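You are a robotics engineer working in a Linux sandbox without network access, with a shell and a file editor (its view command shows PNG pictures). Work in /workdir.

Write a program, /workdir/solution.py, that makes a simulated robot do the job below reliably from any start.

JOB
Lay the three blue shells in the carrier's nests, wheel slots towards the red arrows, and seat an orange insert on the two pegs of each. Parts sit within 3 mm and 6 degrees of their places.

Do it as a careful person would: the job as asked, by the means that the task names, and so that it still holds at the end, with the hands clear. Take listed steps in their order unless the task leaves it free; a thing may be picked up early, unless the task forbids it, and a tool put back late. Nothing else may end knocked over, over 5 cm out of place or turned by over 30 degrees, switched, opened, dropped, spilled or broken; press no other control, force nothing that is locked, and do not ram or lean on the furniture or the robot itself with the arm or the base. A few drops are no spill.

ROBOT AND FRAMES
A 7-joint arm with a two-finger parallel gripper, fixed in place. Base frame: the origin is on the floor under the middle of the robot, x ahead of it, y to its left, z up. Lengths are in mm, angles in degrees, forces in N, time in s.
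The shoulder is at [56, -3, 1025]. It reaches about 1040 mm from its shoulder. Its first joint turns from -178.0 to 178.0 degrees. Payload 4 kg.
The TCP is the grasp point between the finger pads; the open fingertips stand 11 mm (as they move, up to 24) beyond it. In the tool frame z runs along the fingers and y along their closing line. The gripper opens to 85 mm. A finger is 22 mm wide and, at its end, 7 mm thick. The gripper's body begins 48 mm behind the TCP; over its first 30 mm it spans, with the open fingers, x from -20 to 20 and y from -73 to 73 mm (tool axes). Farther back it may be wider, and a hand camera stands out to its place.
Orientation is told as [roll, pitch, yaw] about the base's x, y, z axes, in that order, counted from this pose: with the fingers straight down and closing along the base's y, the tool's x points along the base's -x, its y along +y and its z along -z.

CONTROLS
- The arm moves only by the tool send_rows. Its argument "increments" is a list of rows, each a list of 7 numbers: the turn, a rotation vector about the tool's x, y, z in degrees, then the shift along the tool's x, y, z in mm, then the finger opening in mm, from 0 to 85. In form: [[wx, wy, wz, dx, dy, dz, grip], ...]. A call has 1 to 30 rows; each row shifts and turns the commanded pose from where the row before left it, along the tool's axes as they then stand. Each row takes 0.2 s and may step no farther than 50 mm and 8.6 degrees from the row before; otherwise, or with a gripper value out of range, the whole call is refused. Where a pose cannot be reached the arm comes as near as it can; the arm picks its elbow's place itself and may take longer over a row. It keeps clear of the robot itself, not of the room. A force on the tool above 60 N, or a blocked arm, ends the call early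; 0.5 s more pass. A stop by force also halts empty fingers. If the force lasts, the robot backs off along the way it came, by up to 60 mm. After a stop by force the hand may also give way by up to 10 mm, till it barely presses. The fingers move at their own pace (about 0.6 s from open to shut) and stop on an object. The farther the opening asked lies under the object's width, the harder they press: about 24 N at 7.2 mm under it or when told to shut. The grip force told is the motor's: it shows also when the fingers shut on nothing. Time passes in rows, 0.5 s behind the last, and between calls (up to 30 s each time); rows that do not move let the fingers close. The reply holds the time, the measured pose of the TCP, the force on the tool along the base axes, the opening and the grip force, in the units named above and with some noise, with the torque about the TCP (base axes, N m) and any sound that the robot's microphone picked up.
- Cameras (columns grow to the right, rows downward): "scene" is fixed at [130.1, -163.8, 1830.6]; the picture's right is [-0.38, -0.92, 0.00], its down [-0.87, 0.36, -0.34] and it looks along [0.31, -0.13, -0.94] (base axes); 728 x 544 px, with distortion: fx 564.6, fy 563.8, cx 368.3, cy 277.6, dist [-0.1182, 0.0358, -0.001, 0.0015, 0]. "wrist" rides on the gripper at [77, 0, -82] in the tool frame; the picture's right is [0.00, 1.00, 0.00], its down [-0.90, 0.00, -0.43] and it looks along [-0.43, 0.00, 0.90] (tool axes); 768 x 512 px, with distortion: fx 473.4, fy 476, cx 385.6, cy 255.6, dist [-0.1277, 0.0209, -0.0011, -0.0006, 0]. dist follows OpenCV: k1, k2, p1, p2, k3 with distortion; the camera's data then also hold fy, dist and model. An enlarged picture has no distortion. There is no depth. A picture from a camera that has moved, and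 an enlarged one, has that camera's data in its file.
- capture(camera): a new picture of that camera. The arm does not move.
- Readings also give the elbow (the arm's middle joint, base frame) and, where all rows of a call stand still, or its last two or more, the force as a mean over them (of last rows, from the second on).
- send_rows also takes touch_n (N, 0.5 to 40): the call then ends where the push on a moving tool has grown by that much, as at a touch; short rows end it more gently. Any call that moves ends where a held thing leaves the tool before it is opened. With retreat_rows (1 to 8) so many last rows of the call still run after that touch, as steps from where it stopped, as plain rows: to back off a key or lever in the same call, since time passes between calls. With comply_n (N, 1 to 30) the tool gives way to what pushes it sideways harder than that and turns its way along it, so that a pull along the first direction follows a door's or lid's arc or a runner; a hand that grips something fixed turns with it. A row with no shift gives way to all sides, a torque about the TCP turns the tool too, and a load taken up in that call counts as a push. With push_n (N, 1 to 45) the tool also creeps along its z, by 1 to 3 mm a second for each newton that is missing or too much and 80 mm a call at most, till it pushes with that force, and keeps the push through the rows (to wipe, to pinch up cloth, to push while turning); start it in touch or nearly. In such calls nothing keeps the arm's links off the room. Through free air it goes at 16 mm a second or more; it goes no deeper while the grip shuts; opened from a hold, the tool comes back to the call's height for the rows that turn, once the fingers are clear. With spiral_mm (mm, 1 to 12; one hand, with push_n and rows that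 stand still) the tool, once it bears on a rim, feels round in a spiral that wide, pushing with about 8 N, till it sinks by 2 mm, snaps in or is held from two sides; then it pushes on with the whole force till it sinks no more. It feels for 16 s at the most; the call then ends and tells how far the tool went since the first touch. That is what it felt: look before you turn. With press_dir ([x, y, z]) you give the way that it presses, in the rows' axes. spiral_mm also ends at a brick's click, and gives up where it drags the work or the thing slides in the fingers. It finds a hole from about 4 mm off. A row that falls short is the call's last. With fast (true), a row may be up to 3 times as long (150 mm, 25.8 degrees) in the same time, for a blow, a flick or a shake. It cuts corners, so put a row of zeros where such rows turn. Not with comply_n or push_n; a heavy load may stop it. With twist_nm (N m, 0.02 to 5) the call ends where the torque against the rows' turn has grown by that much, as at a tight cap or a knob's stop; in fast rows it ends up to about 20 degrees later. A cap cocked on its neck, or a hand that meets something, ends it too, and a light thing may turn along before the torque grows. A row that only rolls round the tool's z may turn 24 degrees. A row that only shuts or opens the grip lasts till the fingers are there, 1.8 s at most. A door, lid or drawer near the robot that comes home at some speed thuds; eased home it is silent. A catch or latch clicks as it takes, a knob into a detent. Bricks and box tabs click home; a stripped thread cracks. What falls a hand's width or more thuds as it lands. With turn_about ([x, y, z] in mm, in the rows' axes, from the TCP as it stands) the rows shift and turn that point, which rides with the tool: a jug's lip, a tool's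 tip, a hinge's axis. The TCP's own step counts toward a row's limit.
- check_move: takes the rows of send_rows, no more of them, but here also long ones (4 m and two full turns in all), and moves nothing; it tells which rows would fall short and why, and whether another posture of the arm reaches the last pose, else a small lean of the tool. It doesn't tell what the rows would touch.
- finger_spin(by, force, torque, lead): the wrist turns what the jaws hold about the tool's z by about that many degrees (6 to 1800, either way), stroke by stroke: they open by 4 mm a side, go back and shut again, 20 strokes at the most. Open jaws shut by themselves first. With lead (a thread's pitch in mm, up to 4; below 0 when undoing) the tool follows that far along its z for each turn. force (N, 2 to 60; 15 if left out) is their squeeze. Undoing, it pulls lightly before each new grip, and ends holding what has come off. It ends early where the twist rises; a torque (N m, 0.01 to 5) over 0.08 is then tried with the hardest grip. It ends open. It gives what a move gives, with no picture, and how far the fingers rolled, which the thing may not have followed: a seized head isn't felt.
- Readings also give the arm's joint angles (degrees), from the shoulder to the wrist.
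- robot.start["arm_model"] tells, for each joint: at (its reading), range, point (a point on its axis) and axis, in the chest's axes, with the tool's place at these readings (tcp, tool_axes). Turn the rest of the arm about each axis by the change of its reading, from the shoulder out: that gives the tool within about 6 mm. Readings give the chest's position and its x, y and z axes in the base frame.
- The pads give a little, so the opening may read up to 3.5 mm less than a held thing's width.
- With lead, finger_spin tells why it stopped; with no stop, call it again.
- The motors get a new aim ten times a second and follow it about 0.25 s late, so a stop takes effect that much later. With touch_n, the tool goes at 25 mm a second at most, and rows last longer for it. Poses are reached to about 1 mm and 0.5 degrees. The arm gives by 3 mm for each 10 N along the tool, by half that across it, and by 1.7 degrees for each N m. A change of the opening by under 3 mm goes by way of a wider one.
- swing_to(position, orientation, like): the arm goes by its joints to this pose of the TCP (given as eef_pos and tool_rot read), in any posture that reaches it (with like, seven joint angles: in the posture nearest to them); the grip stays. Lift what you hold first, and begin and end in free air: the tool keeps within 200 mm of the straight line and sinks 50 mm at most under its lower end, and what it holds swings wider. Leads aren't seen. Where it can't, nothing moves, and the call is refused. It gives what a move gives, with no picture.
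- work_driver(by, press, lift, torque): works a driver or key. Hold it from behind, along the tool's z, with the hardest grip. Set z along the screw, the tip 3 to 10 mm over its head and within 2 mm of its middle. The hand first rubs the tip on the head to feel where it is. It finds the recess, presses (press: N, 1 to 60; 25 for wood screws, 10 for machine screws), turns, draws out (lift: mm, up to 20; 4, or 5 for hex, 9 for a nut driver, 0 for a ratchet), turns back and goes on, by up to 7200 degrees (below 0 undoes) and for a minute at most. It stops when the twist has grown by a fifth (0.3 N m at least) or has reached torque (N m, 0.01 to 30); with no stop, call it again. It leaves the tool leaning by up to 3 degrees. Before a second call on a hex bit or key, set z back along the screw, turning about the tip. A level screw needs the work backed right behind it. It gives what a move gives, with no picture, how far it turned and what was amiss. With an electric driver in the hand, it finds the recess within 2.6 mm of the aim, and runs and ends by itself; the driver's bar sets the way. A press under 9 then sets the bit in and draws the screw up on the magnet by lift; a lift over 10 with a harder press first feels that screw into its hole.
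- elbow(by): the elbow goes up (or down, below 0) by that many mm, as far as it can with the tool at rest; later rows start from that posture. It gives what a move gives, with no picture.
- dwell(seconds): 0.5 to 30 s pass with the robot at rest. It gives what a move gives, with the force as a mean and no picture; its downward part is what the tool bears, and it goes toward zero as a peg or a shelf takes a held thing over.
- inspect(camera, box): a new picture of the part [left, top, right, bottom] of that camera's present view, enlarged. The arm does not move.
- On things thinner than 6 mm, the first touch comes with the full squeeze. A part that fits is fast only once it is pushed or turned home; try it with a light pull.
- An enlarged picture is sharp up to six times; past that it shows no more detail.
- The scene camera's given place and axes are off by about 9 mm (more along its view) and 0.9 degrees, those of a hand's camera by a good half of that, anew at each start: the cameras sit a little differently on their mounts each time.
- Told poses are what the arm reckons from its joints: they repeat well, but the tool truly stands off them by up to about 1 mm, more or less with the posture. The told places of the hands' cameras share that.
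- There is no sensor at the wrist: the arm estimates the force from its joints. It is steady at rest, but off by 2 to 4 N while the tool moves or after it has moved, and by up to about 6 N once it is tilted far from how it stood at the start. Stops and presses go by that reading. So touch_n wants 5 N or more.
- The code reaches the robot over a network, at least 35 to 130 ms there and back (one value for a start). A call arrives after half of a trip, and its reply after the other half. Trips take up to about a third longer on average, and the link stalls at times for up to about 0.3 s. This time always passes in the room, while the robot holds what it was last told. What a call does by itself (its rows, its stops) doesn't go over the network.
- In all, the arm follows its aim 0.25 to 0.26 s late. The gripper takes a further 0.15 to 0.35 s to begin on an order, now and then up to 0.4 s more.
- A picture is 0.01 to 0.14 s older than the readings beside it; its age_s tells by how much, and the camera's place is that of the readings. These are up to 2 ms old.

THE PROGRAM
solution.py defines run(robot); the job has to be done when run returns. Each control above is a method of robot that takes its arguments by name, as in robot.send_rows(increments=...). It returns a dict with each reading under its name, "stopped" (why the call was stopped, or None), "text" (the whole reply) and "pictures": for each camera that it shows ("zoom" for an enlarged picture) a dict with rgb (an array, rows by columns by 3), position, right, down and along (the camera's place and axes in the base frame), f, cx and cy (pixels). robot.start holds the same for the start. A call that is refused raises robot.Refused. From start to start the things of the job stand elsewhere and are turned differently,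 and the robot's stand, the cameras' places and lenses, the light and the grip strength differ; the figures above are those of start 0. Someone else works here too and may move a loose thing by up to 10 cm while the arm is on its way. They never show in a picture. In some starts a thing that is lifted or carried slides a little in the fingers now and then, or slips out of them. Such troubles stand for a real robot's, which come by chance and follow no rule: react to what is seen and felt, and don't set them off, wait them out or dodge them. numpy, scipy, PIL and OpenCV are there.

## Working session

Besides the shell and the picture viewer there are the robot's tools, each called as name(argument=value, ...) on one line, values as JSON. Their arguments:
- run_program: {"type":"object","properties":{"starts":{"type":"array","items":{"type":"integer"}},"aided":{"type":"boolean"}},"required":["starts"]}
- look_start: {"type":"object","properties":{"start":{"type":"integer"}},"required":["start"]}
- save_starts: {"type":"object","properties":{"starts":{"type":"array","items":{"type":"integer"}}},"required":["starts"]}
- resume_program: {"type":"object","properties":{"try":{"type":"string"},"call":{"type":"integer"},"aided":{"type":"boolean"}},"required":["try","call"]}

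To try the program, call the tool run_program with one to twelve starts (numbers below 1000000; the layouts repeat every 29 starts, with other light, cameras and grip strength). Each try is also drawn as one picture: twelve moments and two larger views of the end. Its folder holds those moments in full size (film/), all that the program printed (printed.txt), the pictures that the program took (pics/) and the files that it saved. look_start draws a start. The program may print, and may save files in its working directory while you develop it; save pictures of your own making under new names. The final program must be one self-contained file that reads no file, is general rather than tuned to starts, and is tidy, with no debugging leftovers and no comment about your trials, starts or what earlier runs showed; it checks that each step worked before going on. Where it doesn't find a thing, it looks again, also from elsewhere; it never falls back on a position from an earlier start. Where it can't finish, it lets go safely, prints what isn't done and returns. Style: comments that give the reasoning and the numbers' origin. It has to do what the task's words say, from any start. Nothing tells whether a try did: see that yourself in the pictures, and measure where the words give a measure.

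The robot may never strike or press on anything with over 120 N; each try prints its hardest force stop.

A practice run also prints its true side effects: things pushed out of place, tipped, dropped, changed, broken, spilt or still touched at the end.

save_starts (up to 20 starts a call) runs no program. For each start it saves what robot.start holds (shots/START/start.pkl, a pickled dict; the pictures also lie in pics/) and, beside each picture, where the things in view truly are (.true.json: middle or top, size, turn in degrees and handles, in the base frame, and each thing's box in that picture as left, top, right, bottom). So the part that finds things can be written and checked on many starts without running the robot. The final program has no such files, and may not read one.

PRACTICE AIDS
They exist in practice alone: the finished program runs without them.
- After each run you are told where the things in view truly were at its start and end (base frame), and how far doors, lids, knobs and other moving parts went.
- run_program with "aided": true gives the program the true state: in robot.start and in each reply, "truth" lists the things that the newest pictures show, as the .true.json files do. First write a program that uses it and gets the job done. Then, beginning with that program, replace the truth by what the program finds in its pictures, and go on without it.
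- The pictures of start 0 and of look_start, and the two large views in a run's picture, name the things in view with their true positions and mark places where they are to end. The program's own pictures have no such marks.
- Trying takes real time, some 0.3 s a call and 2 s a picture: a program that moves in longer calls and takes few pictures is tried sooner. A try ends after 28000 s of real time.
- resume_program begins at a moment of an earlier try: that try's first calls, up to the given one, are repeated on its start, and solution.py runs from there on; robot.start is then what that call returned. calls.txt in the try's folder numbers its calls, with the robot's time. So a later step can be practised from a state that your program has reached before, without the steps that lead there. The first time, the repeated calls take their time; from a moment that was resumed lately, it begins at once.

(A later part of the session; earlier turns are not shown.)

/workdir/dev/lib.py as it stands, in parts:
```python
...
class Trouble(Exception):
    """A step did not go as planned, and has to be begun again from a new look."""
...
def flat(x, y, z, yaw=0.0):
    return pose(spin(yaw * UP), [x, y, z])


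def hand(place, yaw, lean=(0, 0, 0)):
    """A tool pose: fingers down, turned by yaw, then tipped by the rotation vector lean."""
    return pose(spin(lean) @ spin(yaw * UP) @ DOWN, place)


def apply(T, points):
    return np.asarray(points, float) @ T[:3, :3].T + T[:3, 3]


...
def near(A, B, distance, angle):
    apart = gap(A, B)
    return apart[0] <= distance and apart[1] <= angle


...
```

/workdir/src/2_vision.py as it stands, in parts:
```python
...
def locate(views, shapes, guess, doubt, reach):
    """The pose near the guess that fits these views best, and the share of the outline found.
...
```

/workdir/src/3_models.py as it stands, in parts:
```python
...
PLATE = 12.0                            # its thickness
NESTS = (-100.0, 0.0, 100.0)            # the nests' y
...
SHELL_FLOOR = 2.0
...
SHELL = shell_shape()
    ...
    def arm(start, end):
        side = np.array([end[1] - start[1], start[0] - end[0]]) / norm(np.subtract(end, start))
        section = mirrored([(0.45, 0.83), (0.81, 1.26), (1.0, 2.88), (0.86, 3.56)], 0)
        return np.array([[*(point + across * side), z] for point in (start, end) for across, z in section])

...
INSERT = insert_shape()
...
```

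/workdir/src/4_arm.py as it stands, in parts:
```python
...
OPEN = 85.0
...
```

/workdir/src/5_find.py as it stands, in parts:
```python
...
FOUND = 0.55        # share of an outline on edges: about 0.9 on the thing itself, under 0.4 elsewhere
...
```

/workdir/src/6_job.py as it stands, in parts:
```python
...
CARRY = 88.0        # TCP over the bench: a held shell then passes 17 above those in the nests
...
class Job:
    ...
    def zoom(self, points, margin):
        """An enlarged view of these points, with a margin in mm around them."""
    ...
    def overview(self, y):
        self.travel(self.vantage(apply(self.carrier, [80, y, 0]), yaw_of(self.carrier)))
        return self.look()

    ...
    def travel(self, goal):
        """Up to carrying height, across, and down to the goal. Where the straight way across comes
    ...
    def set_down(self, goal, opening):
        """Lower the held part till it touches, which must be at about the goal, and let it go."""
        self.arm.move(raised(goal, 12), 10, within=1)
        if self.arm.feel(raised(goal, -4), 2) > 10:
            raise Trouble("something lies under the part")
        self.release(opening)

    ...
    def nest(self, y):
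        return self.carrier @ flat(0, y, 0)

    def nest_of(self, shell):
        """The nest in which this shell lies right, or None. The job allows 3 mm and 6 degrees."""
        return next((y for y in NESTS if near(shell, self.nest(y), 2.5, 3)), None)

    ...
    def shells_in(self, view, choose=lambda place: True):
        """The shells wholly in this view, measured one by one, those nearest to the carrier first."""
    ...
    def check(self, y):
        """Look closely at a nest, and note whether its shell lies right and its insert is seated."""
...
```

```bash
cd /workdir; cat src/3_models.py src/4_arm.py src/5_find.py
```

```text
# ------------------------------------------------------------------------------------ the parts
# The dimensions below are those of the parts themselves, measured in enlarged pictures from all
# sides. Each part has its origin in the middle of its underside, and z up.

def mirrored(half, axis=1):
    other = np.array(half, float)[::-1]
    other[:, axis] *= -1
    return np.vstack([half, other])


def ring(corners, z):
    return np.c_[np.array(corners, float), np.broadcast_to(z, len(corners))]


def prism(corners, bottom, top):
    return np.vstack([ring(corners, bottom), ring(corners, top)])


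def circle(x, y, radius, sides=12):
    angles = np.arange(sides) * 2 * np.pi / sides
    return np.c_[x + radius * np.cos(angles), y + radius * np.sin(angles)]


# The carrier: origin on top of the plate in the middle nest, x towards the arrows.
PLATE = 12.0                            # its thickness
NESTS = (-100.0, 0.0, 100.0)            # the nests' y
ARROW = np.array([59.4, -35.0, 0.0])    # the middle of a nest's arrow, from that nest
NEST_OUTSIDE = mirrored([(-51.9, 13.3), (-30.3, 27.8), (5.1, 30.6), (35.2, 27.6), (53.6, 13.5)])
NEST_TOP = mirrored([(-49.5, 11.5), (-28.5, 25.1), (5.0, 27.6), (33.5, 25.0), (51.3, 11.5)])
NEST_FLOOR = mirrored([(-37.5, 9.6), (-24.2, 18.8), (4.2, 20.9), (27.5, 18.9), (37.9, 9.6)])
RINGS = Shape(dark, 3, [prism(NEST_OUTSIDE + [0, y], 0, 5.5) for y in NESTS],
              [[ring(NEST_FLOOR + [0, y], 0), ring(NEST_TOP + [0, y], 5.5)] for y in NESTS])

# The instruction card, an A3 sheet that leans back behind the carrier: origin in the middle of
# its foot, x away from the robot. It is the one tall thing near the work.
CARD_HALF_WIDTH, CARD_HEIGHT, CARD_SLOPE = 210.0, 283.0, 0.319
CARD = Shape(lambda rgb: rgb[..., 0] / 255, 4,
             [np.array([(CARD_SLOPE * z, y, z) for y, z in
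                        mirrored([(CARD_HALF_WIDTH, 0), (CARD_HALF_WIDTH, CARD_HEIGHT)], 0)])])

# The shell, open side up: x towards the wheel slot.
SHELL_RIM = ring(mirrored([(-63.6, 13.0), (-37.8, 34.9), (6.0, 39.8), (43.7, 33.8), (63.6, 12.9)]),
                 [21.2, 26.1, 28.2, 25.2, 19.2, 19.2, 25.2, 28.2, 26.1, 21.2])
SHELL_WIDTH = 79.6
SHELL_FLOOR = 2.0


def shell_shape():
    base = ring(mirrored([(-38.0, 9.5), (-24.5, 18.6), (4.0, 20.6), (28.0, 18.9), (38.0, 9.5)]), 0)
    bilge = ring(mirrored([(-55.5, 12.6), (-32.9, 29.8), (5.1, 32.7), (37.1, 29.4), (55.7, 14.1)]), 10.5)
    # The rim has two notches a side, 2.6 deep: the body ends there, and the rest stands on it.
    notch = SHELL_RIM + (bilge - SHELL_RIM) * 2.6 / (SHELL_RIM[:, 2:] - 10.5)

    def crest(side, start, end):
        wall = np.array([edge[side] + (edge[(side + 1) % 10] - edge[side]) * part
                         for edge in (notch, SHELL_RIM) for part in (start, end)])
        return np.vstack([wall, wall * [0.96, 0.95, 1]])

    half = [crest(0, 0, 1), crest(1, 0, 0.09), crest(1, 0.53, 1), crest(2, 0, 0.43),
            crest(2, 0.9, 1), crest(3, 0, 1)]
    return Shape(shell_tone, 2, [np.vstack([base, bilge, notch]), crest(4, 0, 1), crest(9, 0, 1), *half,
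                           *(part * [1, -1, 1] for part in half)])


SHELL = shell_shape()
# The narrow wheel slot and the wide window at the tail tell the two ends apart.
OPENINGS = Shape(shell_tone, 1, [], [[ring(mirrored([(38.5, 2.4), (56.0, 2.4)]), [2, 11, 11, 2])],
                               [ring(mirrored([(-54.0, 5.0), (-39.0, 7.3)]), [11, 2, 2, 11])]])
PEG_PLACES = ((-7.0, 11.0), (7.0, 11.0))
PEG_TOP = 7.4
PEGS = Shape(warm, 0.3, [np.vstack([ring(circle(x, y, radius), z) for radius, z in
                                    ((0.75, 2.5), (0.75, 6.7), (0.65, 7.05), (0.4, 7.3), (0.1, PEG_TOP))])
                         for x, y in PEG_PLACES])

# The insert: four keys on thin arms, fanning out from a spine at +y that has the two holes.
# Seated, it lies on the shell's floor, with the same middle and the same axes.
INSERT_WIDTH, INSERT_LENGTH = 27.8, 55.3


def insert_shape():
    def arm(start, end):
        side = np.array([end[1] - start[1], start[0] - end[0]]) / norm(np.subtract(end, start))
        section = mirrored([(0.45, 0.83), (0.81, 1.26), (1.0, 2.88), (0.86, 3.56)], 0)
        return np.array([[*(point + across * side), z] for point in (start, end) for across, z in section])

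    half = [prism([(0.94, -13.82), (12.43, -13.02), (10.35, -5.67), (0.87, -5.84)], 0.3, 3.5),
            prism([(18.91, -12.72), (27.64, -5.94), (21.9, -0.44), (14.08, -5.99)], 0.3, 3.5),
            prism(circle(17.39, 5.32, 1.81, 8), 0.86, 3.5),
            arm((1.68, 9.5), (2.36, -6.5)), arm((5.57, 9.5), (8.85, -6.5)),
            arm((8.41, 10), (15.61, -5.3)), arm((11.87, 12), (22.97, -1.5))]
    spine = prism(mirrored([(11.75, 13.94), (13.66, 11.56), (8.53, 9.85), (4.06, 8.99)], 0), 0.3, 3.45)
    solids = [spine, *half, *(part * [-1, 1, 1] for part in half)]
    for x, y, z in (solid.T for solid in solids):       # it is domed: thinner towards its edges
        z *= 1 - 0.4 * (x / 28) ** 2 - 0.08 * (y / 14) ** 2 + 0.09 * y / 14
    return Shape(orange, 0.7, solids)


INSERT = insert_shape()

# The ends of the open fingers, in the tool's frame: 22 wide, 7 thick, with bevelled corners.
# They are grey, so they are told from white by brightness and from the mat by its green.
FINGERS = Shape(lambda rgb: (2 * rgb[..., 0] - 3 * rgb[..., 1]) / 255, 1,
                [np.array([(x, side * y, z) for y in (42.4, 49.0)
                           for x, z in mirrored([(10.9, -14), (10.9, 8.3), (7.9, 11.3)], 0)])
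                 for side in (-1, 1)])


# ------------------------------------------------------------------------------------ the arm

OPEN = 85.0
WRIST = 309.5       # from the wrist's centre to the TCP, by the arm's model
STRETCH = 715.0     # shoulder to wrist is 735 with the elbow straight; keep 20 in hand


def fingertips(opening):
    """How far the fingertips stand beyond the TCP: they swing on an arc as they shut."""
    return np.interp(opening, [0, 10, 20, 30, 40, 55, 70, 85],
                     [23.8, 24.4, 24.3, 23.6, 22.5, 20.0, 16.4, 11.0])


def hand_corners(opening):
    """The outermost points of fingers, knuckles, camera and wrist, in the tool's frame."""
    knuckle = np.interp(opening, [0, 38, OPEN], [63, 63, 73])
    boxes = [(-11, 11, opening / 2 + 7, [fingertips(opening)]), (-20, 20, knuckle, [-48, -78]),
             (60, 95, 22, [-65, -100]), (-46, 80, 46, [-150, -WRIST])]
    return np.array([(x, y, z) for back, front, half, heights in boxes
                     for x in (back, front) for y in (-half, half) for z in heights])


class Arm:
    """Moves along straight lines. Each move is reckoned from the measured pose, so that errors
    do not add up and a stop needs no bookkeeping."""

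    def __init__(self, robot):
        self.robot, self.fingers = robot, OPEN
        self.note(robot.start)
        self.shoulder = np.array([*robot.start["arm_model"]["point"][0][:2],
                                  robot.start["chest position"][2]])

    def note(self, reply):
        axes = Rotation.from_euler("xyz", reply["tool_rot"], degrees=True).as_matrix() @ DOWN
        self.reply, self.tool, self.opening = reply, pose(axes, reply["eef_pos"]), reply["opening"]

    def wrist(self, T):
        """Where the wrist is, from the shoulder, with the tool at T."""
        return apply(T, [0, 0, -WRIST]) - self.shoulder

    def reaches(self, T):
        return 300 < norm(self.wrist(T)) < STRETCH      # the elbow folds no farther than to 245

    def twist(self, T):
        """The last joint's angle for this pose with the elbow up. It stops at 175 either way."""
        return wrap(yaw_and_lean(T[:3, :3] @ DOWN)[0] - bearing(self.wrist(T)) - 180)

    def line(self, goal, step=40):
        """Poses from here to the goal, turning the way round that the last joint allows."""
        (yaw, lean), (end_yaw, end_lean) = (yaw_and_lean(T[:3, :3] @ DOWN) for T in (self.tool, goal))
        joint = self.reply["joint angles"][6]
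        turn = wrap(end_yaw - yaw)
        twist = (joint + wrap(self.twist(self.tool) - joint) + turn
                 - wrap(bearing(self.wrist(goal)) - bearing(self.wrist(self.tool))))
        if abs(twist) > 190:            # the elbow can swing out to make up for some 15 degrees
            turn -= 360 * np.sign(twist)
        shift = goal[:3, 3] - self.tool[:3, 3]
        # At more than 7 degrees a row the last joint lags, and the elbow is swung out to help.
        count = int(max(norm(shift) / step, (abs(turn) + norm(end_lean - lean)) / 7)) + 1
        return [hand(self.tool[:3, 3] + t * shift, yaw + t * turn, lean + t * (end_lean - lean))
                for t in np.linspace(0, 1, count + 1)]

    def send(self, steps, **feel):
        """Send rows (turn and shift); gives the reason if they were stopped."""
        for first in range(0, len(steps), 30):
            rows = [[*map(float, step), float(self.fingers)] for step in steps[first:first + 30]]
            self.note(self.robot.send_rows(increments=rows, **feel))
            if self.reply["stopped"]:
                return self.reply["stopped"]
        return None

    def go(self, goal, step, **feel):
        way = self.line(goal, step)
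        moves = [inv(a) @ b for a, b in zip(way, way[1:])]
        steps = [[*Rotation.from_matrix(D[:3, :3]).as_rotvec(degrees=True), *D[:3, 3]] for D in moves]
        return self.send(steps + [[0] * 6], **feel)     # the still row lets the arm catch up

    def move(self, goal, step=40, within=2.0):
        """Go through free air to the goal, and correct up to twice till it is within so many mm."""
        for _ in range(3):
            stopped = self.go(goal, step)
            if stopped:
                raise Trouble(f"the arm was stopped: {stopped}")
            if near(self.tool, goal, within, 1):
                break
        if not near(self.tool, goal, 4, 3):
            raise Trouble("the arm did not reach its goal")

    def feel(self, goal, step=5):
        """Go slowly towards the goal till something is touched; gives how much of the way is left.
        6 N is just above what the force estimate drifts by while the arm moves."""
        self.go(goal, step, touch_n=6)
        return gap(self.tool, goal)[0]

    def grip(self, opening):
        self.fingers = opening
        self.send([[0] * 6])
        return self.opening


# ------------------------------------------------------------------------------------ finding things

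# The hand camera's told place on the tool. It truly sits some mm off, which is measured first.
TOLD_MOUNT = pose(np.array([[0, 1, 0], [-0.9028, 0, -0.43], [-0.43, 0, 0.9028]]).T, [77, 0, -82])
HALF_TURN = flat(0, 0, 0, 180)
FOUND = 0.55        # share of an outline on edges: about 0.9 on the thing itself, under 0.4 elsewhere


def square(centre, half, step):
    """A level grid of points around the centre."""
    x, y = np.meshgrid(*2 * [np.arange(-half, half + step, step)])
    return centre + np.dstack([x, y, 0 * x])


def spot_carrier(view):
    """The carrier's rough pose, or None. Any two red marks are tried as its outer arrows; their
    spacing gives its height, and the right pair puts dark rings where the nests should be."""
    _, _, stats, centres = cv2.connectedComponentsWithStats(view.mask(is_arrow))
    marks = centres[1:][(stats[1:, cv2.CC_STAT_AREA] > 20) & (stats[1:, cv2.CC_STAT_AREA] < 1000)]
    if len(marks) < 2:
        return None
    eye = view.camera[:3, 3]
    probes = np.array([np.vstack([ring(corners + [0, y], z) for y in NESTS]) for corners, z in
                       (((NEST_TOP + NEST_FLOOR) / 2, 3), (0.7 * NEST_FLOOR, 0), (1.2 * NEST_OUTSIDE, 0))])
    brightness, best, best_score = view.rgb.mean(2), None, 0.75
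    for right, left in permutations(view.on_level(marks, eye[2] - 1) - eye, 2):
        drop = (NESTS[2] - NESTS[0]) / norm(left - right)
        if not 150 < drop < 700:        # printed carriers are smaller, and so seem much farther off
            continue
        T = flat(*(eye + drop * (left + right) / 2), bearing(left - right) - 90) @ flat(*-ARROW)
        wall, floor, plate = view.sample(brightness, apply(T, probes))
        score = np.mean(wall < 0.7 * np.minimum(floor, plate))
        if score > best_score:
            best, best_score = T, score
    return best


def calibrate(views, carrier):
    """The camera's true mount and the carrier's pose, from views of the carrier from several sides.
    The fingers, which are in every picture, tie the camera to the very place where they grip."""
    fingers = copy(views[0])
    fingers.layers = {FINGERS.tone: np.min([view.layer(FINGERS.tone) for view in views], 0)}

    def seen_by(tool, thing):
        return lambda x: inv(tool @ TOLD_MOUNT @ nudge(x[:6])) @ thing(x)

    sightings = [(view, RINGS, seen_by(view.tool, lambda x: carrier @ flat(*x[6:]))) for view in views]
    sightings.append((fingers, FINGERS, seen_by(np.eye(4), lambda x: np.eye(4))))
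    x, hits = solve(sightings, [5, 5, 5, 0.6, 0.6, 0.6, 15, 15, 15, 2], narrowing(16, 0.7))
    if min(hits[:-1]) < FOUND or hits[-1] < 0.4:    # a third of the fingers' outline is no real edge
        raise Trouble("the carrier and the fingers do not fit the pictures")
    return TOLD_MOUNT @ nudge(x[:6]), carrier @ flat(*x[6:])


def without_card(view, test, card):
    """A colour mask with the card left out, since shells and inserts are printed on it."""
    corners = apply(card, CARD.corners)
    border = np.vstack([np.linspace(a, b, 12) for a, b in zip(corners, np.roll(corners, -1, 0))])
    return cv2.fillPoly(view.mask(test), [view.pixels(border).round().astype(np.int32)], 0)


def spot_shells(view, card, bench):
    """Rough poses of the shells in view, either way round: the places where, seen from above,
    blue fills a shell's rim and stops outside it."""
    step = 3
    middle = view.on_level([view.centre], bench + 20)[0]
    grid = square(middle, 480, step)
    plan = view.sample(cv2.morphologyEx(without_card(view, is_shell, card), cv2.MORPH_CLOSE,
                                        np.ones((7, 7))), grid)
    yaws, scores = np.arange(0, 180, 10), []
    for yaw in yaws:
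        depth = depth_in(apply(flat(0, 0, 0, yaw), SHELL_RIM[::-1])[:, :2],
                         square(0, 81, step)[..., :2].reshape(-1, 2)).reshape(55, 55)
        inside, around = depth > 0, (depth < -6) & (depth > -16)
        scores.append(cv2.filter2D(plan, -1, inside / inside.sum() - 0.6 * around / around.sum()))
    best, shells = np.max(scores, 0), []
    while best.max() > 0.55:
        peak = np.unravel_index(best.argmax(), best.shape)
        shells.append(flat(*grid[peak][:2], bench, yaws[np.argmax(scores, 0)[peak]]))
        best[norm(grid - grid[peak], axis=2) < 60] = 0
    return shells


def fit_shell(view, guess):
    """A shell's pose from a rough one that may be the wrong way round, or None."""
    fits = []
    for start in (guess, guess @ HALF_TURN):
        rough, _ = locate([view], [SHELL], start, [10, 10, 0.3, 0.2, 0.2, 10], 14)
        shell, rim = locate([view], [SHELL], rough, [10, 10, 10, 5, 5, 5], 6)
        _, openings = locate([view], [OPENINGS], shell, [0.3, 0.3, 0, 0, 0, 0], 1.5)
        fits.append((rim + openings / 2, rim, shell))
    _, rim, shell = max(fits, key=lambda fit: fit[0])
    return shell if rim > FOUND else None


def orange_patches(view, mask, z):
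    """Convex outlines of the patches that have about an insert's size, and their places at height z."""
    mask = cv2.morphologyEx(mask, cv2.MORPH_CLOSE, np.ones((3, 3)))
    patches = []
    for contour in cv2.findContours(mask, cv2.RETR_EXTERNAL, cv2.CHAIN_APPROX_NONE)[0]:
        if len(contour) < 40:
            continue
        pixels = cv2.convexHull(contour)[:, 0].astype(float)
        centre, sides, _ = cv2.minAreaRect(view.on_level(pixels, z)[:, :2].astype(np.float32))
        if 0.6 * INSERT_LENGTH < max(sides) < 1.3 * INSERT_LENGTH and min(sides) > 8:
            inside = cv2.fillPoly(0 * mask, [contour], 1)
            around = cv2.dilate(inside, np.ones((9, 9))) - inside
            tone = view.layer(orange)
            # A brown floor comes close to the colour, but does not stand out from what is round it.
            if np.median(tone[inside * mask > 0]) > np.median(tone[around > 0]) + 0.08:
                patches.append((pixels, np.array([*centre, z])))
    return patches


def fit_insert(views, place):
    """The pose of the insert near this place, however it is tilted, or None. Its convex outline is
    fitted to all views, from all headings; two views settle which way it tilts. The fine outline
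    is then fitted to the last view alone, since the arm's poses differ by more than it is exact."""
    directions = circle(0, 0, 1, 24).T
    extents = []
    for view in views:
        patches = orange_patches(view, view.mask(is_insert), place[2])
        pixels, centre = min(patches, key=lambda patch: norm(patch[1] - place), default=(None, np.inf))
        if norm(centre - place) > 25:
            return None
        extents.append((pixels @ directions).max(0))

    def misses(x, start):
        corners = apply(start @ nudge(x), INSERT.corners)
        return np.concatenate([(view.pixels(corners) @ directions).max(0) - extent
                               for view, extent in zip(views, extents)])

    fits = []
    for start in (flat(*place, yaw) for yaw in range(0, 360, 45)):
        fit = least_squares(misses, np.zeros(6), args=[start], max_nfev=25)
        rough = start @ nudge(fit.x)
        fits.append((tilt(rough) > 80, fit.cost, rough))
    rough = min(fits, key=lambda fit: fit[:2])[2]
    insert, hits = locate(views[-1:], [INSERT], rough, [3, 3, 3, 10, 10, 5], 2.5)
    return insert if hits > FOUND else None
```

```bash
cd /workdir; cat src/6_job.py; cat dev/debug.py; cat build.sh
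```

```text
# ------------------------------------------------------------------------------------ the job

CARRY = 88.0        # TCP over the bench: a held shell then passes 17 above those in the nests
SHELL_GRIP = (6.0, 0.0, 31.0)       # at its widest, with the pads 8 down over the rim
INSERT_OPENING = 38.0               # 5 to spare on each side
# Walls at which a shell can be pinched: a point on the rim, the way the wall faces, its lean.
WALLS = [((-62.4, 0, 21.5), 180, 35), ((62.4, 0, 19.5), 0, 35)] + [
    ((x, side * y, z), side * facing, lean) for side in (-1, 1) for (x, y, z), facing, lean in
    (((-49.8, 23.0, 24.0), 130, 25), ((6.0, 38.7, 28.5), 90, 22), ((52.6, 22.7, 22.5), 46, 25))]
# Where to look for parts, as y in the carrier's frame; one view covers some 300 to each side.
SHELL_VIEWS = (-380, -650, 300)
INSERT_VIEWS = (200, -100, 450, -400)
ROUNDS = 30         # six parts take six to ten rounds; the rest is for mishaps


class Job:
    def __init__(self, robot):
        self.robot, self.arm = robot, Arm(robot)
        self.mount, self.carrier, self.card, self.bench = TOLD_MOUNT, None, None, None
        self.shells = {}        # by nest: the pose of a shell that was seen to lie right in it
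        self.seated = set()     # the nests whose insert was seen to be seated
        self.taken_at = None    # while a part is held: the tool's pose and opening when it took it

    # ---- looking

    def look(self):
        return View(self.robot.capture(camera="wrist")["pictures"]["wrist"], self.arm.tool, self.mount)

    def zoom(self, points, margin):
        """An enlarged view of these points, with a margin in mm around them."""
        whole = View(self.robot.start["pictures"]["wrist"], self.arm.tool, self.mount)
        pixels, size = whole.pixels(points), np.array(whole.rgb.shape[1::-1])
        border = margin * whole.focal[0] / norm(points[0] - whole.camera[:3, 3])
        low = np.clip(pixels.min(0) - border, 0, size - 32)
        high = np.clip(pixels.max(0) + border, low + 32, size)
        reply = self.robot.inspect(camera="wrist", box=[int(edge) for edge in (*low, *high)])
        return View(reply["pictures"]["zoom"], self.arm.tool, self.mount)

    def track(self, shape, guess, reach, name):
        """Measure a part closely where it is expected; it must be there, within the reach."""
        view = self.zoom(apply(guess, shape.corners), reach + 3)
        found, hits = locate([view], [shape], guess, [5, 5, 5, 8, 8, 5], reach)
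        if hits < FOUND:
            raise Trouble(f"the {name} is not where it was")
        return found

    def vantage(self, target, yaw):
        """A pose that points the fingers at the target, from above shoulder height and from near
        enough to stay clear of the card. The camera is on the far side: that is mid-range for
        the last joint, and the fingers hide nothing but the floor."""
        out = (target - self.arm.shoulder) * [1, 1, 0]
        place = self.arm.shoulder + out * min(1, 440 / norm(out)) + 85 * UP
        return hand(place, yaw + 180, tip_to(place - target))

    def overview(self, y):
        self.travel(self.vantage(apply(self.carrier, [80, y, 0]), yaw_of(self.carrier)))
        return self.look()

    def free_spot(self, view, wish, radius):
        """The place nearest to the wish where there is bare mat, and room for the hand."""
        step = 4
        grid = square(np.array([*wish[:2], self.bench]), 300, step)
        bare = view.sample(cv2.medianBlur(view.mask(is_mat), 5), grid) > 0.5
        room = cv2.distanceTransform(np.pad(bare, 1).astype(np.uint8), cv2.DIST_L2, 5)[1:-1, 1:-1]
        for spot in sorted(grid[room * step > radius], key=lambda spot: norm(spot - wish)):
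            if self.arm.reaches(hand(spot + [0, 0, CARRY + 50], 0)) and all(
                    self.clearance(hand(spot + 25 * UP, yaw)) > 10 for yaw in range(0, 360, 90)):
                return spot
        raise Trouble("there is no free place on the bench")

    # ---- moving

    def clearance(self, T, opening=OPEN):
        """How far the hand at T stays in front of, beside or above the card."""
        x, y, z = apply(inv(self.card) @ T, hand_corners(opening)).T
        return np.max([(CARD_SLOPE * z - x) / np.hypot(1, CARD_SLOPE), abs(y) - CARD_HALF_WIDTH,
                       z - CARD_HEIGHT], 0).min()

    def lifted(self, T):
        return at_height(T, max(T[2, 3], self.bench + CARRY))

    def travel(self, goal):
        """Up to carrying height, across, and down to the goal. Where the straight way across comes
        near the card, it leads through the lane 130 before it, where the hand can turn freely."""
        step = 40 if self.taken_at is None else 25
        if self.arm.tool[2, 3] < self.bench + CARRY - 3:
            self.arm.move(self.lifted(self.arm.tool), 15)
        over = self.lifted(goal)
        if min(self.clearance(T, self.arm.opening) for T in self.arm.line(over)) < 12:
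            for end in (self.arm.tool, over):
                back = max(0, (inv(self.card) @ end)[0, 3] + 130)
                self.arm.move(pose(end[:3, :3], end[:3, 3] - back * self.card[:3, 0]), step)
        self.arm.move(over, step)
        if goal[2, 3] < over[2, 3]:
            self.arm.move(goal, 15)

    def way_round(self, part, grip, opening, yaw=0, target=None):
        """Of the two ways round to take a part, the one that keeps the hand off the card and the
        last joint farthest from its stops, also at the target. Gives the tool's pose on the part."""
        def cost(on_part):
            poses = [T @ on_part for T in (part, target) if T is not None]
            return max(abs(self.arm.twist(T)) - 100 * min(0, self.clearance(T, opening) - 5) for T in poses)
        return min((hand(grip, yaw + turn) for turn in (0, 180)), key=cost)

    def take(self, thinnest, thickest):
        """Shut the fingers; their opening tells whether they have the part as planned."""
        before = self.arm.fingers
        if not thinnest < self.arm.grip(0) < thickest:
            self.arm.grip(before)
            raise Trouble("the fingers did not close on the part as they should")
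        self.taken_at = self.arm.tool, before

    def release(self, opening):
        self.arm.grip(opening)
        self.taken_at = None

    def set_down(self, goal, opening):
        """Lower the held part till it touches, which must be at about the goal, and let it go."""
        self.arm.move(raised(goal, 12), 10, within=1)
        if self.arm.feel(raised(goal, -4), 2) > 10:
            raise Trouble("something lies under the part")
        self.release(opening)

    def recover(self):
        """After a mishap: put back what is still held, on the place that it left free, and rise."""
        if self.taken_at is not None:
            place, opening = self.taken_at
            if self.arm.grip(0) > 1:
                self.travel(raised(place, 25))
                self.arm.feel(place, 2)
            self.release(opening)
        if self.bench is not None:
            self.arm.move(self.lifted(raised(self.arm.tool, 20)), 15)

    # ---- the carrier

    def find_carrier(self):
        arm = self.arm
        # Straight up is safe from any start. The swing then gives the elbow-up posture, high enough
        # to stay over the card even where it sinks by its 50.
        arm.move(at_height(arm.tool, arm.shoulder[2] + 125))
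        heading = float(bearing(arm.wrist(arm.tool)))
        ahead = flat(*arm.shoulder, heading)
        arm.note(self.robot.swing_to(position=apply(ahead, [400, 0, 125]).tolist(),
                                     orientation=[0, 0, wrap(heading + 180)],
                                     like=[heading, 15, 0, 70, 0, 95, 0]))
        for turn in (0, 35, 70, 35, 0, -35, -70):       # a view is some 70 degrees wide
            target = apply(ahead @ flat(0, 0, 0, turn), [580, 0, -260])
            arm.move(self.vantage(target, heading + turn))
            carrier = spot_carrier(self.look())
            if carrier is not None:
                break
        else:
            raise Trouble("the carrier was not found")
        # One tilted view from above and three upright ones from different sides fix the camera.
        arm.move(self.vantage(apply(carrier, [80, 0, 0]), yaw_of(carrier)))
        views = [self.look()]
        for x, y, z, yaw in ((-30, -40, 170, 90), (-20, 0, 200, 180), (-30, 40, 170, 270)):
            arm.move(carrier @ hand([x, y, z], yaw))
            views.append(self.look())
        self.mount, carrier = calibrate(views, carrier)
        views[0].camera = views[0].tool @ self.mount
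        behind = carrier @ flat(95, 0, -PLATE)      # the card stands just behind the plate's edge
        self.card, _ = locate(views[:1], [CARD], behind, [20, 40, 0, 0, 0, 5], 45)
        self.carrier, self.bench = carrier, carrier[2, 3] - PLATE

    def nest(self, y):
        return self.carrier @ flat(0, y, 0)

    def nest_of(self, shell):
        """The nest in which this shell lies right, or None. The job allows 3 mm and 6 degrees."""
        return next((y for y in NESTS if near(shell, self.nest(y), 2.5, 3)), None)

    # ---- shells

    def shells_in(self, view, choose=lambda place: True):
        """The shells wholly in this view, measured one by one, those nearest to the carrier first."""
        guesses = spot_shells(view, self.card, self.bench)
        for guess in sorted(guesses, key=lambda guess: gap(guess, self.carrier)[0]):
            corners = apply(guess, SHELL.corners)
            pixels = view.pixels(corners)
            if choose(guess[:3, 3]) and np.all((pixels > 0) & (pixels < view.rgb.shape[1::-1])):
                shell = fit_shell(self.zoom(corners, 20), guess)
                if shell is not None:
                    yield shell

    def on_carrier(self, place):
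        x, y, _ = apply(inv(self.carrier), place)
        return abs(x) < 130 and abs(y) < 185        # any nearer, and a shell would overlap a nest

    def shell_round(self):
        """See which nests are filled, and bring one more shell, if any is missing, a step on."""
        view = self.overview(0)
        found = list(self.shells_in(view, self.on_carrier))
        self.shells = {self.nest_of(shell): shell for shell in found if self.nest_of(shell) is not None}
        self.seated &= set(self.shells)
        if len(self.shells) == len(NESTS):
            return
        shell = next((shell for shell in found if self.nest_of(shell) is None), None)
        for y in SHELL_VIEWS:
            if shell is None:
                view = self.overview(y)
                shell = next(self.shells_in(view, lambda place: not self.on_carrier(place)), None)
        if shell is None:
            raise Trouble("no loose shell was found")
        if self.arm.reaches(self.lifted(shell @ hand(SHELL_GRIP, 0))):
            self.lay_shell(shell, max(set(NESTS) - set(self.shells)))
        else:
            self.fetch_shell(shell, view)

    def lay_shell(self, shell, y):
        """Take a shell across its width and lay it in a nest."""
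        arm, nest = self.arm, self.nest(y)
        on_shell = self.way_round(shell, SHELL_GRIP, OPEN, target=nest)
        arm.grip(OPEN)
        self.travel(shell @ flat(0, 0, 25) @ on_shell)
        shell = self.track(SHELL, shell, 8, "shell")
        arm.move(shell @ flat(0, 0, 14) @ on_shell, 10, within=1)     # only 2.7 to spare on each side
        if arm.feel(shell @ on_shell, 3) > 3:
            raise Trouble("the fingers met the shell's rim")
        self.take(SHELL_WIDTH - 4, SHELL_WIDTH + 3)
        self.travel(self.lifted(nest @ on_shell))
        held = self.track(SHELL, arm.tool @ inv(on_shell), 15, "held shell")
        self.set_down(nest @ inv(held) @ arm.tool, OPEN)

    def fetch_shell(self, shell, view):
        """Bring a shell that is too far for an upright hand nearer. Pinching the wall that faces
        the robot leans the hand outward, which adds some 150 to its reach."""
        arm = self.arm
        home = (arm.shoulder - shell[:3, 3]) * [1, 1, 0]
        rim, facing, lean = min(WALLS, key=lambda wall: abs(wrap(yaw_of(shell) + wall[1] - bearing(home))))
        back = spin(facing * UP) @ spin([0, lean, 0]) @ UP
        place = rim + back * (fingertips(0) - 8)        # the pads take the top 8 of the wall
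        on_shell = max((hand(place, facing + turn, tip_to(back)) for turn in (-90, 90)),
                       key=lambda T: min(self.clearance(shell @ T), 40) - abs(arm.twist(shell @ T)) / 10)
        # At 620 from the shoulder both the leaning and the upright hand are well within reach.
        spot = self.free_spot(view, arm.shoulder - home * 620 / norm(home), 78)
        self.travel(shell @ on_shell @ flat(0, 0, -50))
        shell = self.track(SHELL, shell, 8, "shell")
        arm.grip(20)
        arm.move(shell @ on_shell @ flat(0, 0, -15), 10)
        if arm.feel(shell @ on_shell, 3) > 4:
            raise Trouble("the fingers met the shell's rim")
        self.take(0.8, 7)
        goal = pose(arm.tool[:3, :3], arm.tool[:3, 3] + (spot - shell[:3, 3]) * [1, 1, 0])
        self.travel(self.lifted(goal))
        arm.move(raised(goal, 30), 10)
        arm.feel(raised(goal, -4), 3)       # it may hang a little askew, so the height says nothing
        self.release(16)
        arm.move(arm.tool @ flat(0, 0, -40), 10)

    # ---- inserts

    def insert_round(self):
        """Find a loose insert, and seat it or, if it lies askew, lay it flat."""
        for y in INSERT_VIEWS:
            view = self.overview(y)
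            patches = orange_patches(view, without_card(view, is_insert, self.card), self.bench + 15)
            for place in sorted((place for _, place in patches), key=lambda p: norm(p - self.arm.shoulder)):
                if any(norm(place - self.shells[nest][:3, 3]) < 10 for nest in self.seated):
                    continue
                first = self.zoom(square(place, 35, 70).reshape(-1, 3), 5)
                insert = fit_insert([first], place)
                if insert is not None:
                    return self.handle_insert(insert, first, view)
        raise Trouble("no loose insert was found")

    def handle_insert(self, insert, first, overview):
        y = min(set(NESTS) - self.seated)
        # The fingertips end just above its underside: they must neither meet what it lies on nor,
        # later, the shell's floor sooner than need be.
        grip = (0, 0, fingertips(INSERT_WIDTH) + 0.5)
        on_insert = self.way_round(levelled(insert), grip, INSERT_OPENING, target=self.shells[y])
        self.arm.grip(INSERT_OPENING)
        self.travel(raised(levelled(insert) @ on_insert, 40))
        insert = fit_insert([first, self.zoom(apply(insert, INSERT.corners), 15)], insert[:3, 3])
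        if insert is None:
            raise Trouble("the insert is not where it was")
        if tilt(insert) > 8:
            return self.lay_flat(insert, overview)
        goal = levelled(insert) @ on_insert
        self.arm.move(raised(goal, 10), 10, within=1)
        if self.arm.feel(goal, 2) > 2:
            raise Trouble("the fingers did not get down to the insert")
        self.arm.move(goal, 2, within=0.5)
        self.take(INSERT_WIDTH - 3.5, INSERT_WIDTH + 2)
        self.seat(on_insert, y)

    def lay_flat(self, insert, overview):
        """An insert that leans on something has that thing under one of its long sides. So take it
        by its two ends, and lay it on the mat, where it can be taken properly."""
        arm = self.arm
        spot = self.free_spot(overview, insert[:3, 3], 50)
        ends = apply(insert, [(-INSERT_LENGTH / 2, -6, 1), (INSERT_LENGTH / 2, -6, 1)])
        span = norm((ends[1] - ends[0])[:2])
        between = flat(*ends.mean(0)[:2], ends[:, 2].min(), bearing(ends[1] - ends[0]))
        goal = between @ self.way_round(between, (0, 0, fingertips(span) + 1.5), span + 10, yaw=90)
        self.travel(raised(goal, 40))
        arm.grip(span + 10)
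        self.track(INSERT, insert, 3, "insert")
        arm.move(raised(goal, 25), 10, within=1)
        if arm.feel(goal, 2) > 2:
            raise Trouble("the fingers did not get down to the insert")
        arm.move(raised(goal, -2.5), 2, within=0.5)
        self.take(span - 6, INSERT_LENGTH + 2)
        goal = pose(goal[:3, :3], spot + fingertips(span) * UP)
        self.travel(self.lifted(goal))
        arm.move(raised(goal, 25), 10)
        arm.feel(raised(goal, -3), 2)
        self.release(INSERT_LENGTH + 12)

    def seat(self, on_insert, y):
        """Put the held insert's holes over the pegs, and slide it down them."""
        arm, shell = self.arm, self.shells[y]
        floor = flat(0, 0, SHELL_FLOOR)
        # From 45 up and 25 to the side, the camera sees the pegs past the insert.
        self.travel(raised(shell @ floor @ on_insert, 45) @ flat(-25, 0, 0))
        shell = self.track(SHELL, shell, 4, "shell")
        view = self.zoom(apply(shell, PEGS.corners), 12)
        shell, hits = locate([view], [PEGS], shell, [1, 1, 0, 0, 0, 0.1], 1.5)
        if hits < 0.4:      # a glint behind a peg takes part of its outline
            raise Trouble("the pegs are not to be seen")
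        held = inv(arm.tool) @ self.track(INSERT, arm.tool @ inv(on_insert), 6, "held insert")
        for _ in range(3):
            arm.move(shell @ floor @ flat(0, 0, 10) @ inv(held), 10, within=1)
            held = inv(arm.tool) @ self.track(INSERT, arm.tool @ held, 3, "held insert")
            goal = shell @ floor @ inv(held)
            arm.move(raised(goal, 7.5), 2, within=0.3)
            if arm.feel(goal, 1) > 3.8:
                arm.send([[0] * 6] * 4, push_n=10, spiral_mm=2)
            held = inv(arm.tool) @ self.track(INSERT, arm.tool @ held, 3, "held insert")
            holes = apply(inv(shell) @ arm.tool @ held, ring(PEG_PLACES, 0))
            if holes[:, 2].max() < PEG_TOP - 1.3 and abs(holes[:, :2] - PEG_PLACES).max() < 1:
                self.release(34)
                return self.check(y)
        raise Trouble("the insert did not go onto the pegs")

    def check(self, y):
        """Look closely at a nest, and note whether its shell lies right and its insert is seated."""
        self.seated.discard(y)
        shell = self.shells.pop(y)
        self.travel(shell @ hand([-25, 0, CARRY - PLATE], 180))
        shell = self.track(SHELL, shell, 4, "shell")
        if self.nest_of(shell) == y:
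            self.shells[y] = shell
            seat = shell @ flat(0, 0, SHELL_FLOOR)
            if near(self.track(INSERT, seat, 3, "seated insert"), seat, 1.2, 3):
                self.seated.add(y)

    # ---- all together

    def round(self):
        """One step of the job; gives True once all of it is done and has been checked again."""
        if self.carrier is None:
            self.find_carrier()
        elif len(self.shells) < len(NESTS):
            self.shell_round()
        elif len(self.seated) < len(NESTS):
            self.insert_round()
        else:
            for y in NESTS:
                self.check(y)
            return len(self.seated) == len(NESTS)
        return False

    def attempt(self, step):
        try:
            return step()
        except (Trouble, self.robot.Refused) as trouble:
            print(f"Setback: {trouble}")
            if step != self.recover:
                self.attempt(self.recover)
            return False


def run(robot):
    job = Job(robot)
    done = any(job.attempt(job.round) for _ in range(ROUNDS))
    job.attempt(job.recover)
    if done:
        print("Done: three shells lie in the nests, each with an insert seated on its pegs.")
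    else:
        print(f"Not done: {len(NESTS) - len(job.shells)} of the shells are not known to lie in their nests, "
              f"and {len(NESTS) - len(job.seated)} of the inserts are not known to be seated.")


# ==== development logging
import sys as _sys, pickle as _pk, functools as _ft
_log=open('log.txt','w'); _J=[None]
def _sh(T):
    if T is None: return None
    if isinstance(T,np.ndarray) and T.shape==(4,4):
        C=_J[0].carrier if _J[0] is not None and _J[0].carrier is not None else np.eye(4); T=inv(C)@T
        if T[2,2]<0: T=T@pose(DOWN,[0,0,0])
        y,l=yaw_and_lean(T[:3,:3]); return '(%.1f %.1f %.1f y%.1f t%.1f,%.1f)'%(*T[:3,3],y,l[0],l[1])
    if isinstance(T,np.ndarray): return str(T.round(1).tolist())
    if isinstance(T,(tuple,list)): return '['+' '.join(str(_sh(t)) for t in T)+']'
    if isinstance(T,float): return '%.2f'%T
    if isinstance(T,View): return 'v%s'%getattr(T,'n','')
    if isinstance(T,Shape): return [k for k,v in globals().items() if v is T][0]
    if isinstance(T,(Job,Arm)): return ''
    return T
def _p(*a): print(*a,file=_log,flush=True)
def _wrap(o,n,pre=False,state=False):
    f=getattr(o,n)
    @_ft.wraps(f)
    def g(*a,**k):
        if pre: _p('>>',n,*map(_sh,a))
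        try: r=f(*a,**k)
        except Trouble as e:
            if not hasattr(e,'seen'): e.seen=1; _p('!!',n,e)
            raise
        if state:
            A=a[0]; R=A.reply; _p('     ',n,*map(_sh,a[1:] if n!='send' else []),k or '','->',_sh(r) if not isinstance(r,str) else r[:90],_sh(A.tool),'op',R['opening'],'F',R['ft_force'],'t',R['time'],np.round(R['joint angles']).astype(int).tolist())
        elif not pre: _p('   ',n,*map(_sh,a[:3]),'->',_sh(r))
        return r
    setattr(o,n,g)
class _G:
    def __getattr__(s,n): return globals()[n]
    def __setattr__(s,n,v): globals()[n]=v
for _n in ('locate','fit_insert','spot_shells','spot_carrier'): _wrap(_G(),_n)
for _n in ('move','feel','grip'): _wrap(Arm,_n,state=True)
for _n in ('find_carrier','shell_round','lay_shell','fetch_shell','insert_round','handle_insert','lay_flat','seat','check','recover','set_down','take','press_home','tidy'):
    if hasattr(Job,_n): _wrap(Job,_n,pre=True)
_wrap(Job,'free_spot')
_send=Arm.send
def _send2(s,steps,**k):
    r=_send(s,steps,**k)
    if 'push_n' in k: _p('      push',k,_sh(s.tool),s.reply['ft_force'],r,[l for l in s.reply['text'].split('\n') if ':' not in l[:16]])
    return r
Arm.send=_send2
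_solve=solve
def solve(a,b,c):
    x,h=_solve(a,b,c)
    if len(b)>6: _p('    cal',x.round(2).tolist(),np.round(h,2).tolist())
    return x,h
_N=[0]
for _n in ('look','zoom'):
    def _mk(f):
        def g(s,*a):
            v=f(s,*a); _N[0]+=1; v.n=_N[0]
            _pk.dump(dict(jpg=cv2.imencode('.png',v.rgb.astype(np.uint8))[1],tool=v.tool,camera=v.camera,focal=v.focal,centre=v.centre,dist=v.dist,carrier=s.carrier,card=s.card),open('v%03d.pkl'%v.n,'wb')); return v
        return g
    setattr(Job,_n,_mk(getattr(Job,_n)))
_init=Job.__init__
def _init2(s,r): _init(s,r); _J[0]=s
Job.__init__=_init2
#!/bin/sh
cd /workdir; cat src/[1-6]*.py > dev/lib.py
if [ "$1" = final ]; then cp dev/lib.py solution.py; else cat dev/lib.py dev/debug.py $1 > solution.py; fi
python3 -m py_compile solution.py
```

```bash
cd /workdir; python3 - <<'E'
import re
p='src/6_job.py'; s=open(p).read()
s=s.replace('''    def track(self, shape, guess, reach, name):
        """Measure a part closely where it is expected; it must be there, within the reach."""
        view = self.zoom(apply(guess, shape.corners), reach + 3)
        found, hits = locate([view], [shape], guess, [5, 5, 5, 8, 8, 5], reach)
        if hits < FOUND:
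            raise Trouble(f"the {name} is not where it was")
        return found
''','''    def measure(self, shape, guess, reach):
        """The pose of a part that is within the reach of where it is expected, or None."""
        view = self.zoom(apply(guess, shape.corners), reach + 3)
        found, hits = locate([view], [shape], guess, [5, 5, 5, 8, 8, 5], reach)
        return found if hits > FOUND else None

    def track(self, shape, guess, reach, name):
        """Measure a part that has to be there."""
        found = self.measure(shape, guess, reach)
        if found is None:
            raise Trouble(f"the {name} is not where it was")
        return found
''')
s=s.replace('''    def nest_of(self, shell):
        """The nest in which this shell lies right, or None. The job allows 3 mm and 6 degrees."""
        return next((y for y in NESTS if near(shell, self.nest(y), 2.5, 3)), None)

''','')
s=s.replace('''        view = self.overview(0)
        found = list(self.shells_in(view, self.on_carrier))
        self.shells = {self.nest_of(shell): shell for shell in found if self.nest_of(shell) is not None}
        self.seated &= set(self.shells)
        if len(self.shells) == len(NESTS):
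            return
        shell = next((shell for shell in found if self.nest_of(shell) is None), None)
''','''        view = self.overview(0)
        found = list(self.shells_in(view, self.on_carrier))
        # From this far the height is only good to 3, so this just tells which are still there.
        self.shells = {y: laid for y, laid in self.shells.items()
                       if any(near(shell, laid, 6, 4) for shell in found)}
        self.seated &= set(self.shells)
        shell = next((shell for shell in found
                      if not any(near(shell, laid, 6, 4) for laid in self.shells.values())), None)
''')
s=s.replace('''"""See which nests are filled, and bring one more shell, if any is missing, a step on."""''','''"""See which nests are filled, and bring one more shell a step on."""''')
s=s.replace('''        self.set_down(nest @ inv(held) @ arm.tool, OPEN)
''','''        self.set_down(nest @ inv(held) @ arm.tool, OPEN)
        self.check(y)
''')
s=s.replace('''        self.seated.discard(y)
        shell = self.shells.pop(y)
        self.travel(shell @ hand([-25, 0, CARRY - PLATE], 180))
        shell = self.track(SHELL, shell, 4, "shell")
        if self.nest_of(shell) == y:
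            self.shells[y] = shell
            seat = shell @ flat(0, 0, SHELL_FLOOR)
            if near(self.track(INSERT, seat, 3, "seated insert"), seat, 1.2, 3):
                self.seated.add(y)
''','''        self.seated.discard(y)
        self.shells.pop(y, None)
        self.travel(self.nest(y) @ hand([-25, 0, CARRY - PLATE], 180))
        shell = self.measure(SHELL, self.nest(y), 4)
        if shell is None or not near(shell, self.nest(y), 2, 3):    # the job allows 3 and 6
            raise Trouble("the shell does not lie right in its nest")
        self.shells[y] = shell
        seat = shell @ flat(0, 0, SHELL_FLOOR)
        insert = self.measure(INSERT, seat, 3)
        if insert is not None and near(insert, seat, 1.2, 3):
            self.seated.add(y)
''')
s=s.replace("ROUNDS = 30 ","ROUNDS = 14 ")
open(p,'w').write(s)
E
./build.sh
```

```text
(no output)
```

run_program(starts=[0])

```text
start 0: the program ran to its end; ended at 386 s after 281 calls; force stops 0; side effects: none; picture: runs/012_start0/film.png
truly, at the start (base frame, mm): blue mouse shell middle [452.0, -296.0, 774.0], turned -7.0 degrees; orange button insert middle [438.0, 156.0, 780.0], turned -82.0 degrees; blue mouse shell middle [476.0, -425.0, 774.0], turned 9.0 degrees; orange button insert middle [499.0, 150.0, 779.0], turned -97.0 degrees; blue mouse shell middle [458.0, -622.0, 774.0], turned 96.0 degrees; orange button insert middle [562.0, 160.0, 780.0], turned -89.0 degrees; shell carrier middle [505.0, -75.0, 769.0], turned -90.0 degrees
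truly, at the end (base frame, mm): blue mouse shell middle [504.0, 25.0, 786.0], turned 0.0 degrees; orange button insert middle [505.0, -74.0, 776.0], turned 0.0 degrees; blue mouse shell middle [504.0, -75.0, 786.0], turned 0.0 degrees; orange button insert middle [503.0, 144.0, 778.0], turned -107.0 degrees; blue mouse shell middle [505.0, -175.0, 786.0], turned 0.0 degrees; orange button insert middle [628.0, 255.0, 762.0], turned -94.0 degrees; scorched mouse shell middle [696.0, 252.0, 774.0], turned 77.0 degrees; leaflet middle [677.0, -50.0, 902.0], turned -90.0 degrees; mouse shell middle [895.0, 119.0, 777.0], turned 25.0 degrees; parts tote middle [965.0, 305.0, 833.0], turned 171.0 degrees; shell carrier middle [505.0, -75.0, 769.0], turned -90.0 degrees; mouse shell middle [930.0, 63.0, 797.0], turned 24.0 degrees; mouse shell middle [868.0, -11.0, 793.0], turned 107.0 degrees; small desk mat middle [994.0, 223.0, 761.0], turned 90.0 degrees; mouse shell middle [898.0, -58.0, 808.0], turned 105.0 degrees; mouse shell middle [1010.0, 50.0, 785.0], turned -11.0 degrees
Setback: the fingers did not close on the part as they should
Setback: the fingers did not close on the part as they should
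Setback: the fingers did not close on the part as they should
Setback: the fingers did not close on the part as they should
Setback: the fingers did not close on the part as they should
Setback: the fingers did not close on the part as they should
Setback: the fingers did not close on the part as they should
Not done: 0 of the shells are not known to lie in their nests, and 1 of the inserts are not known to be seated.
```

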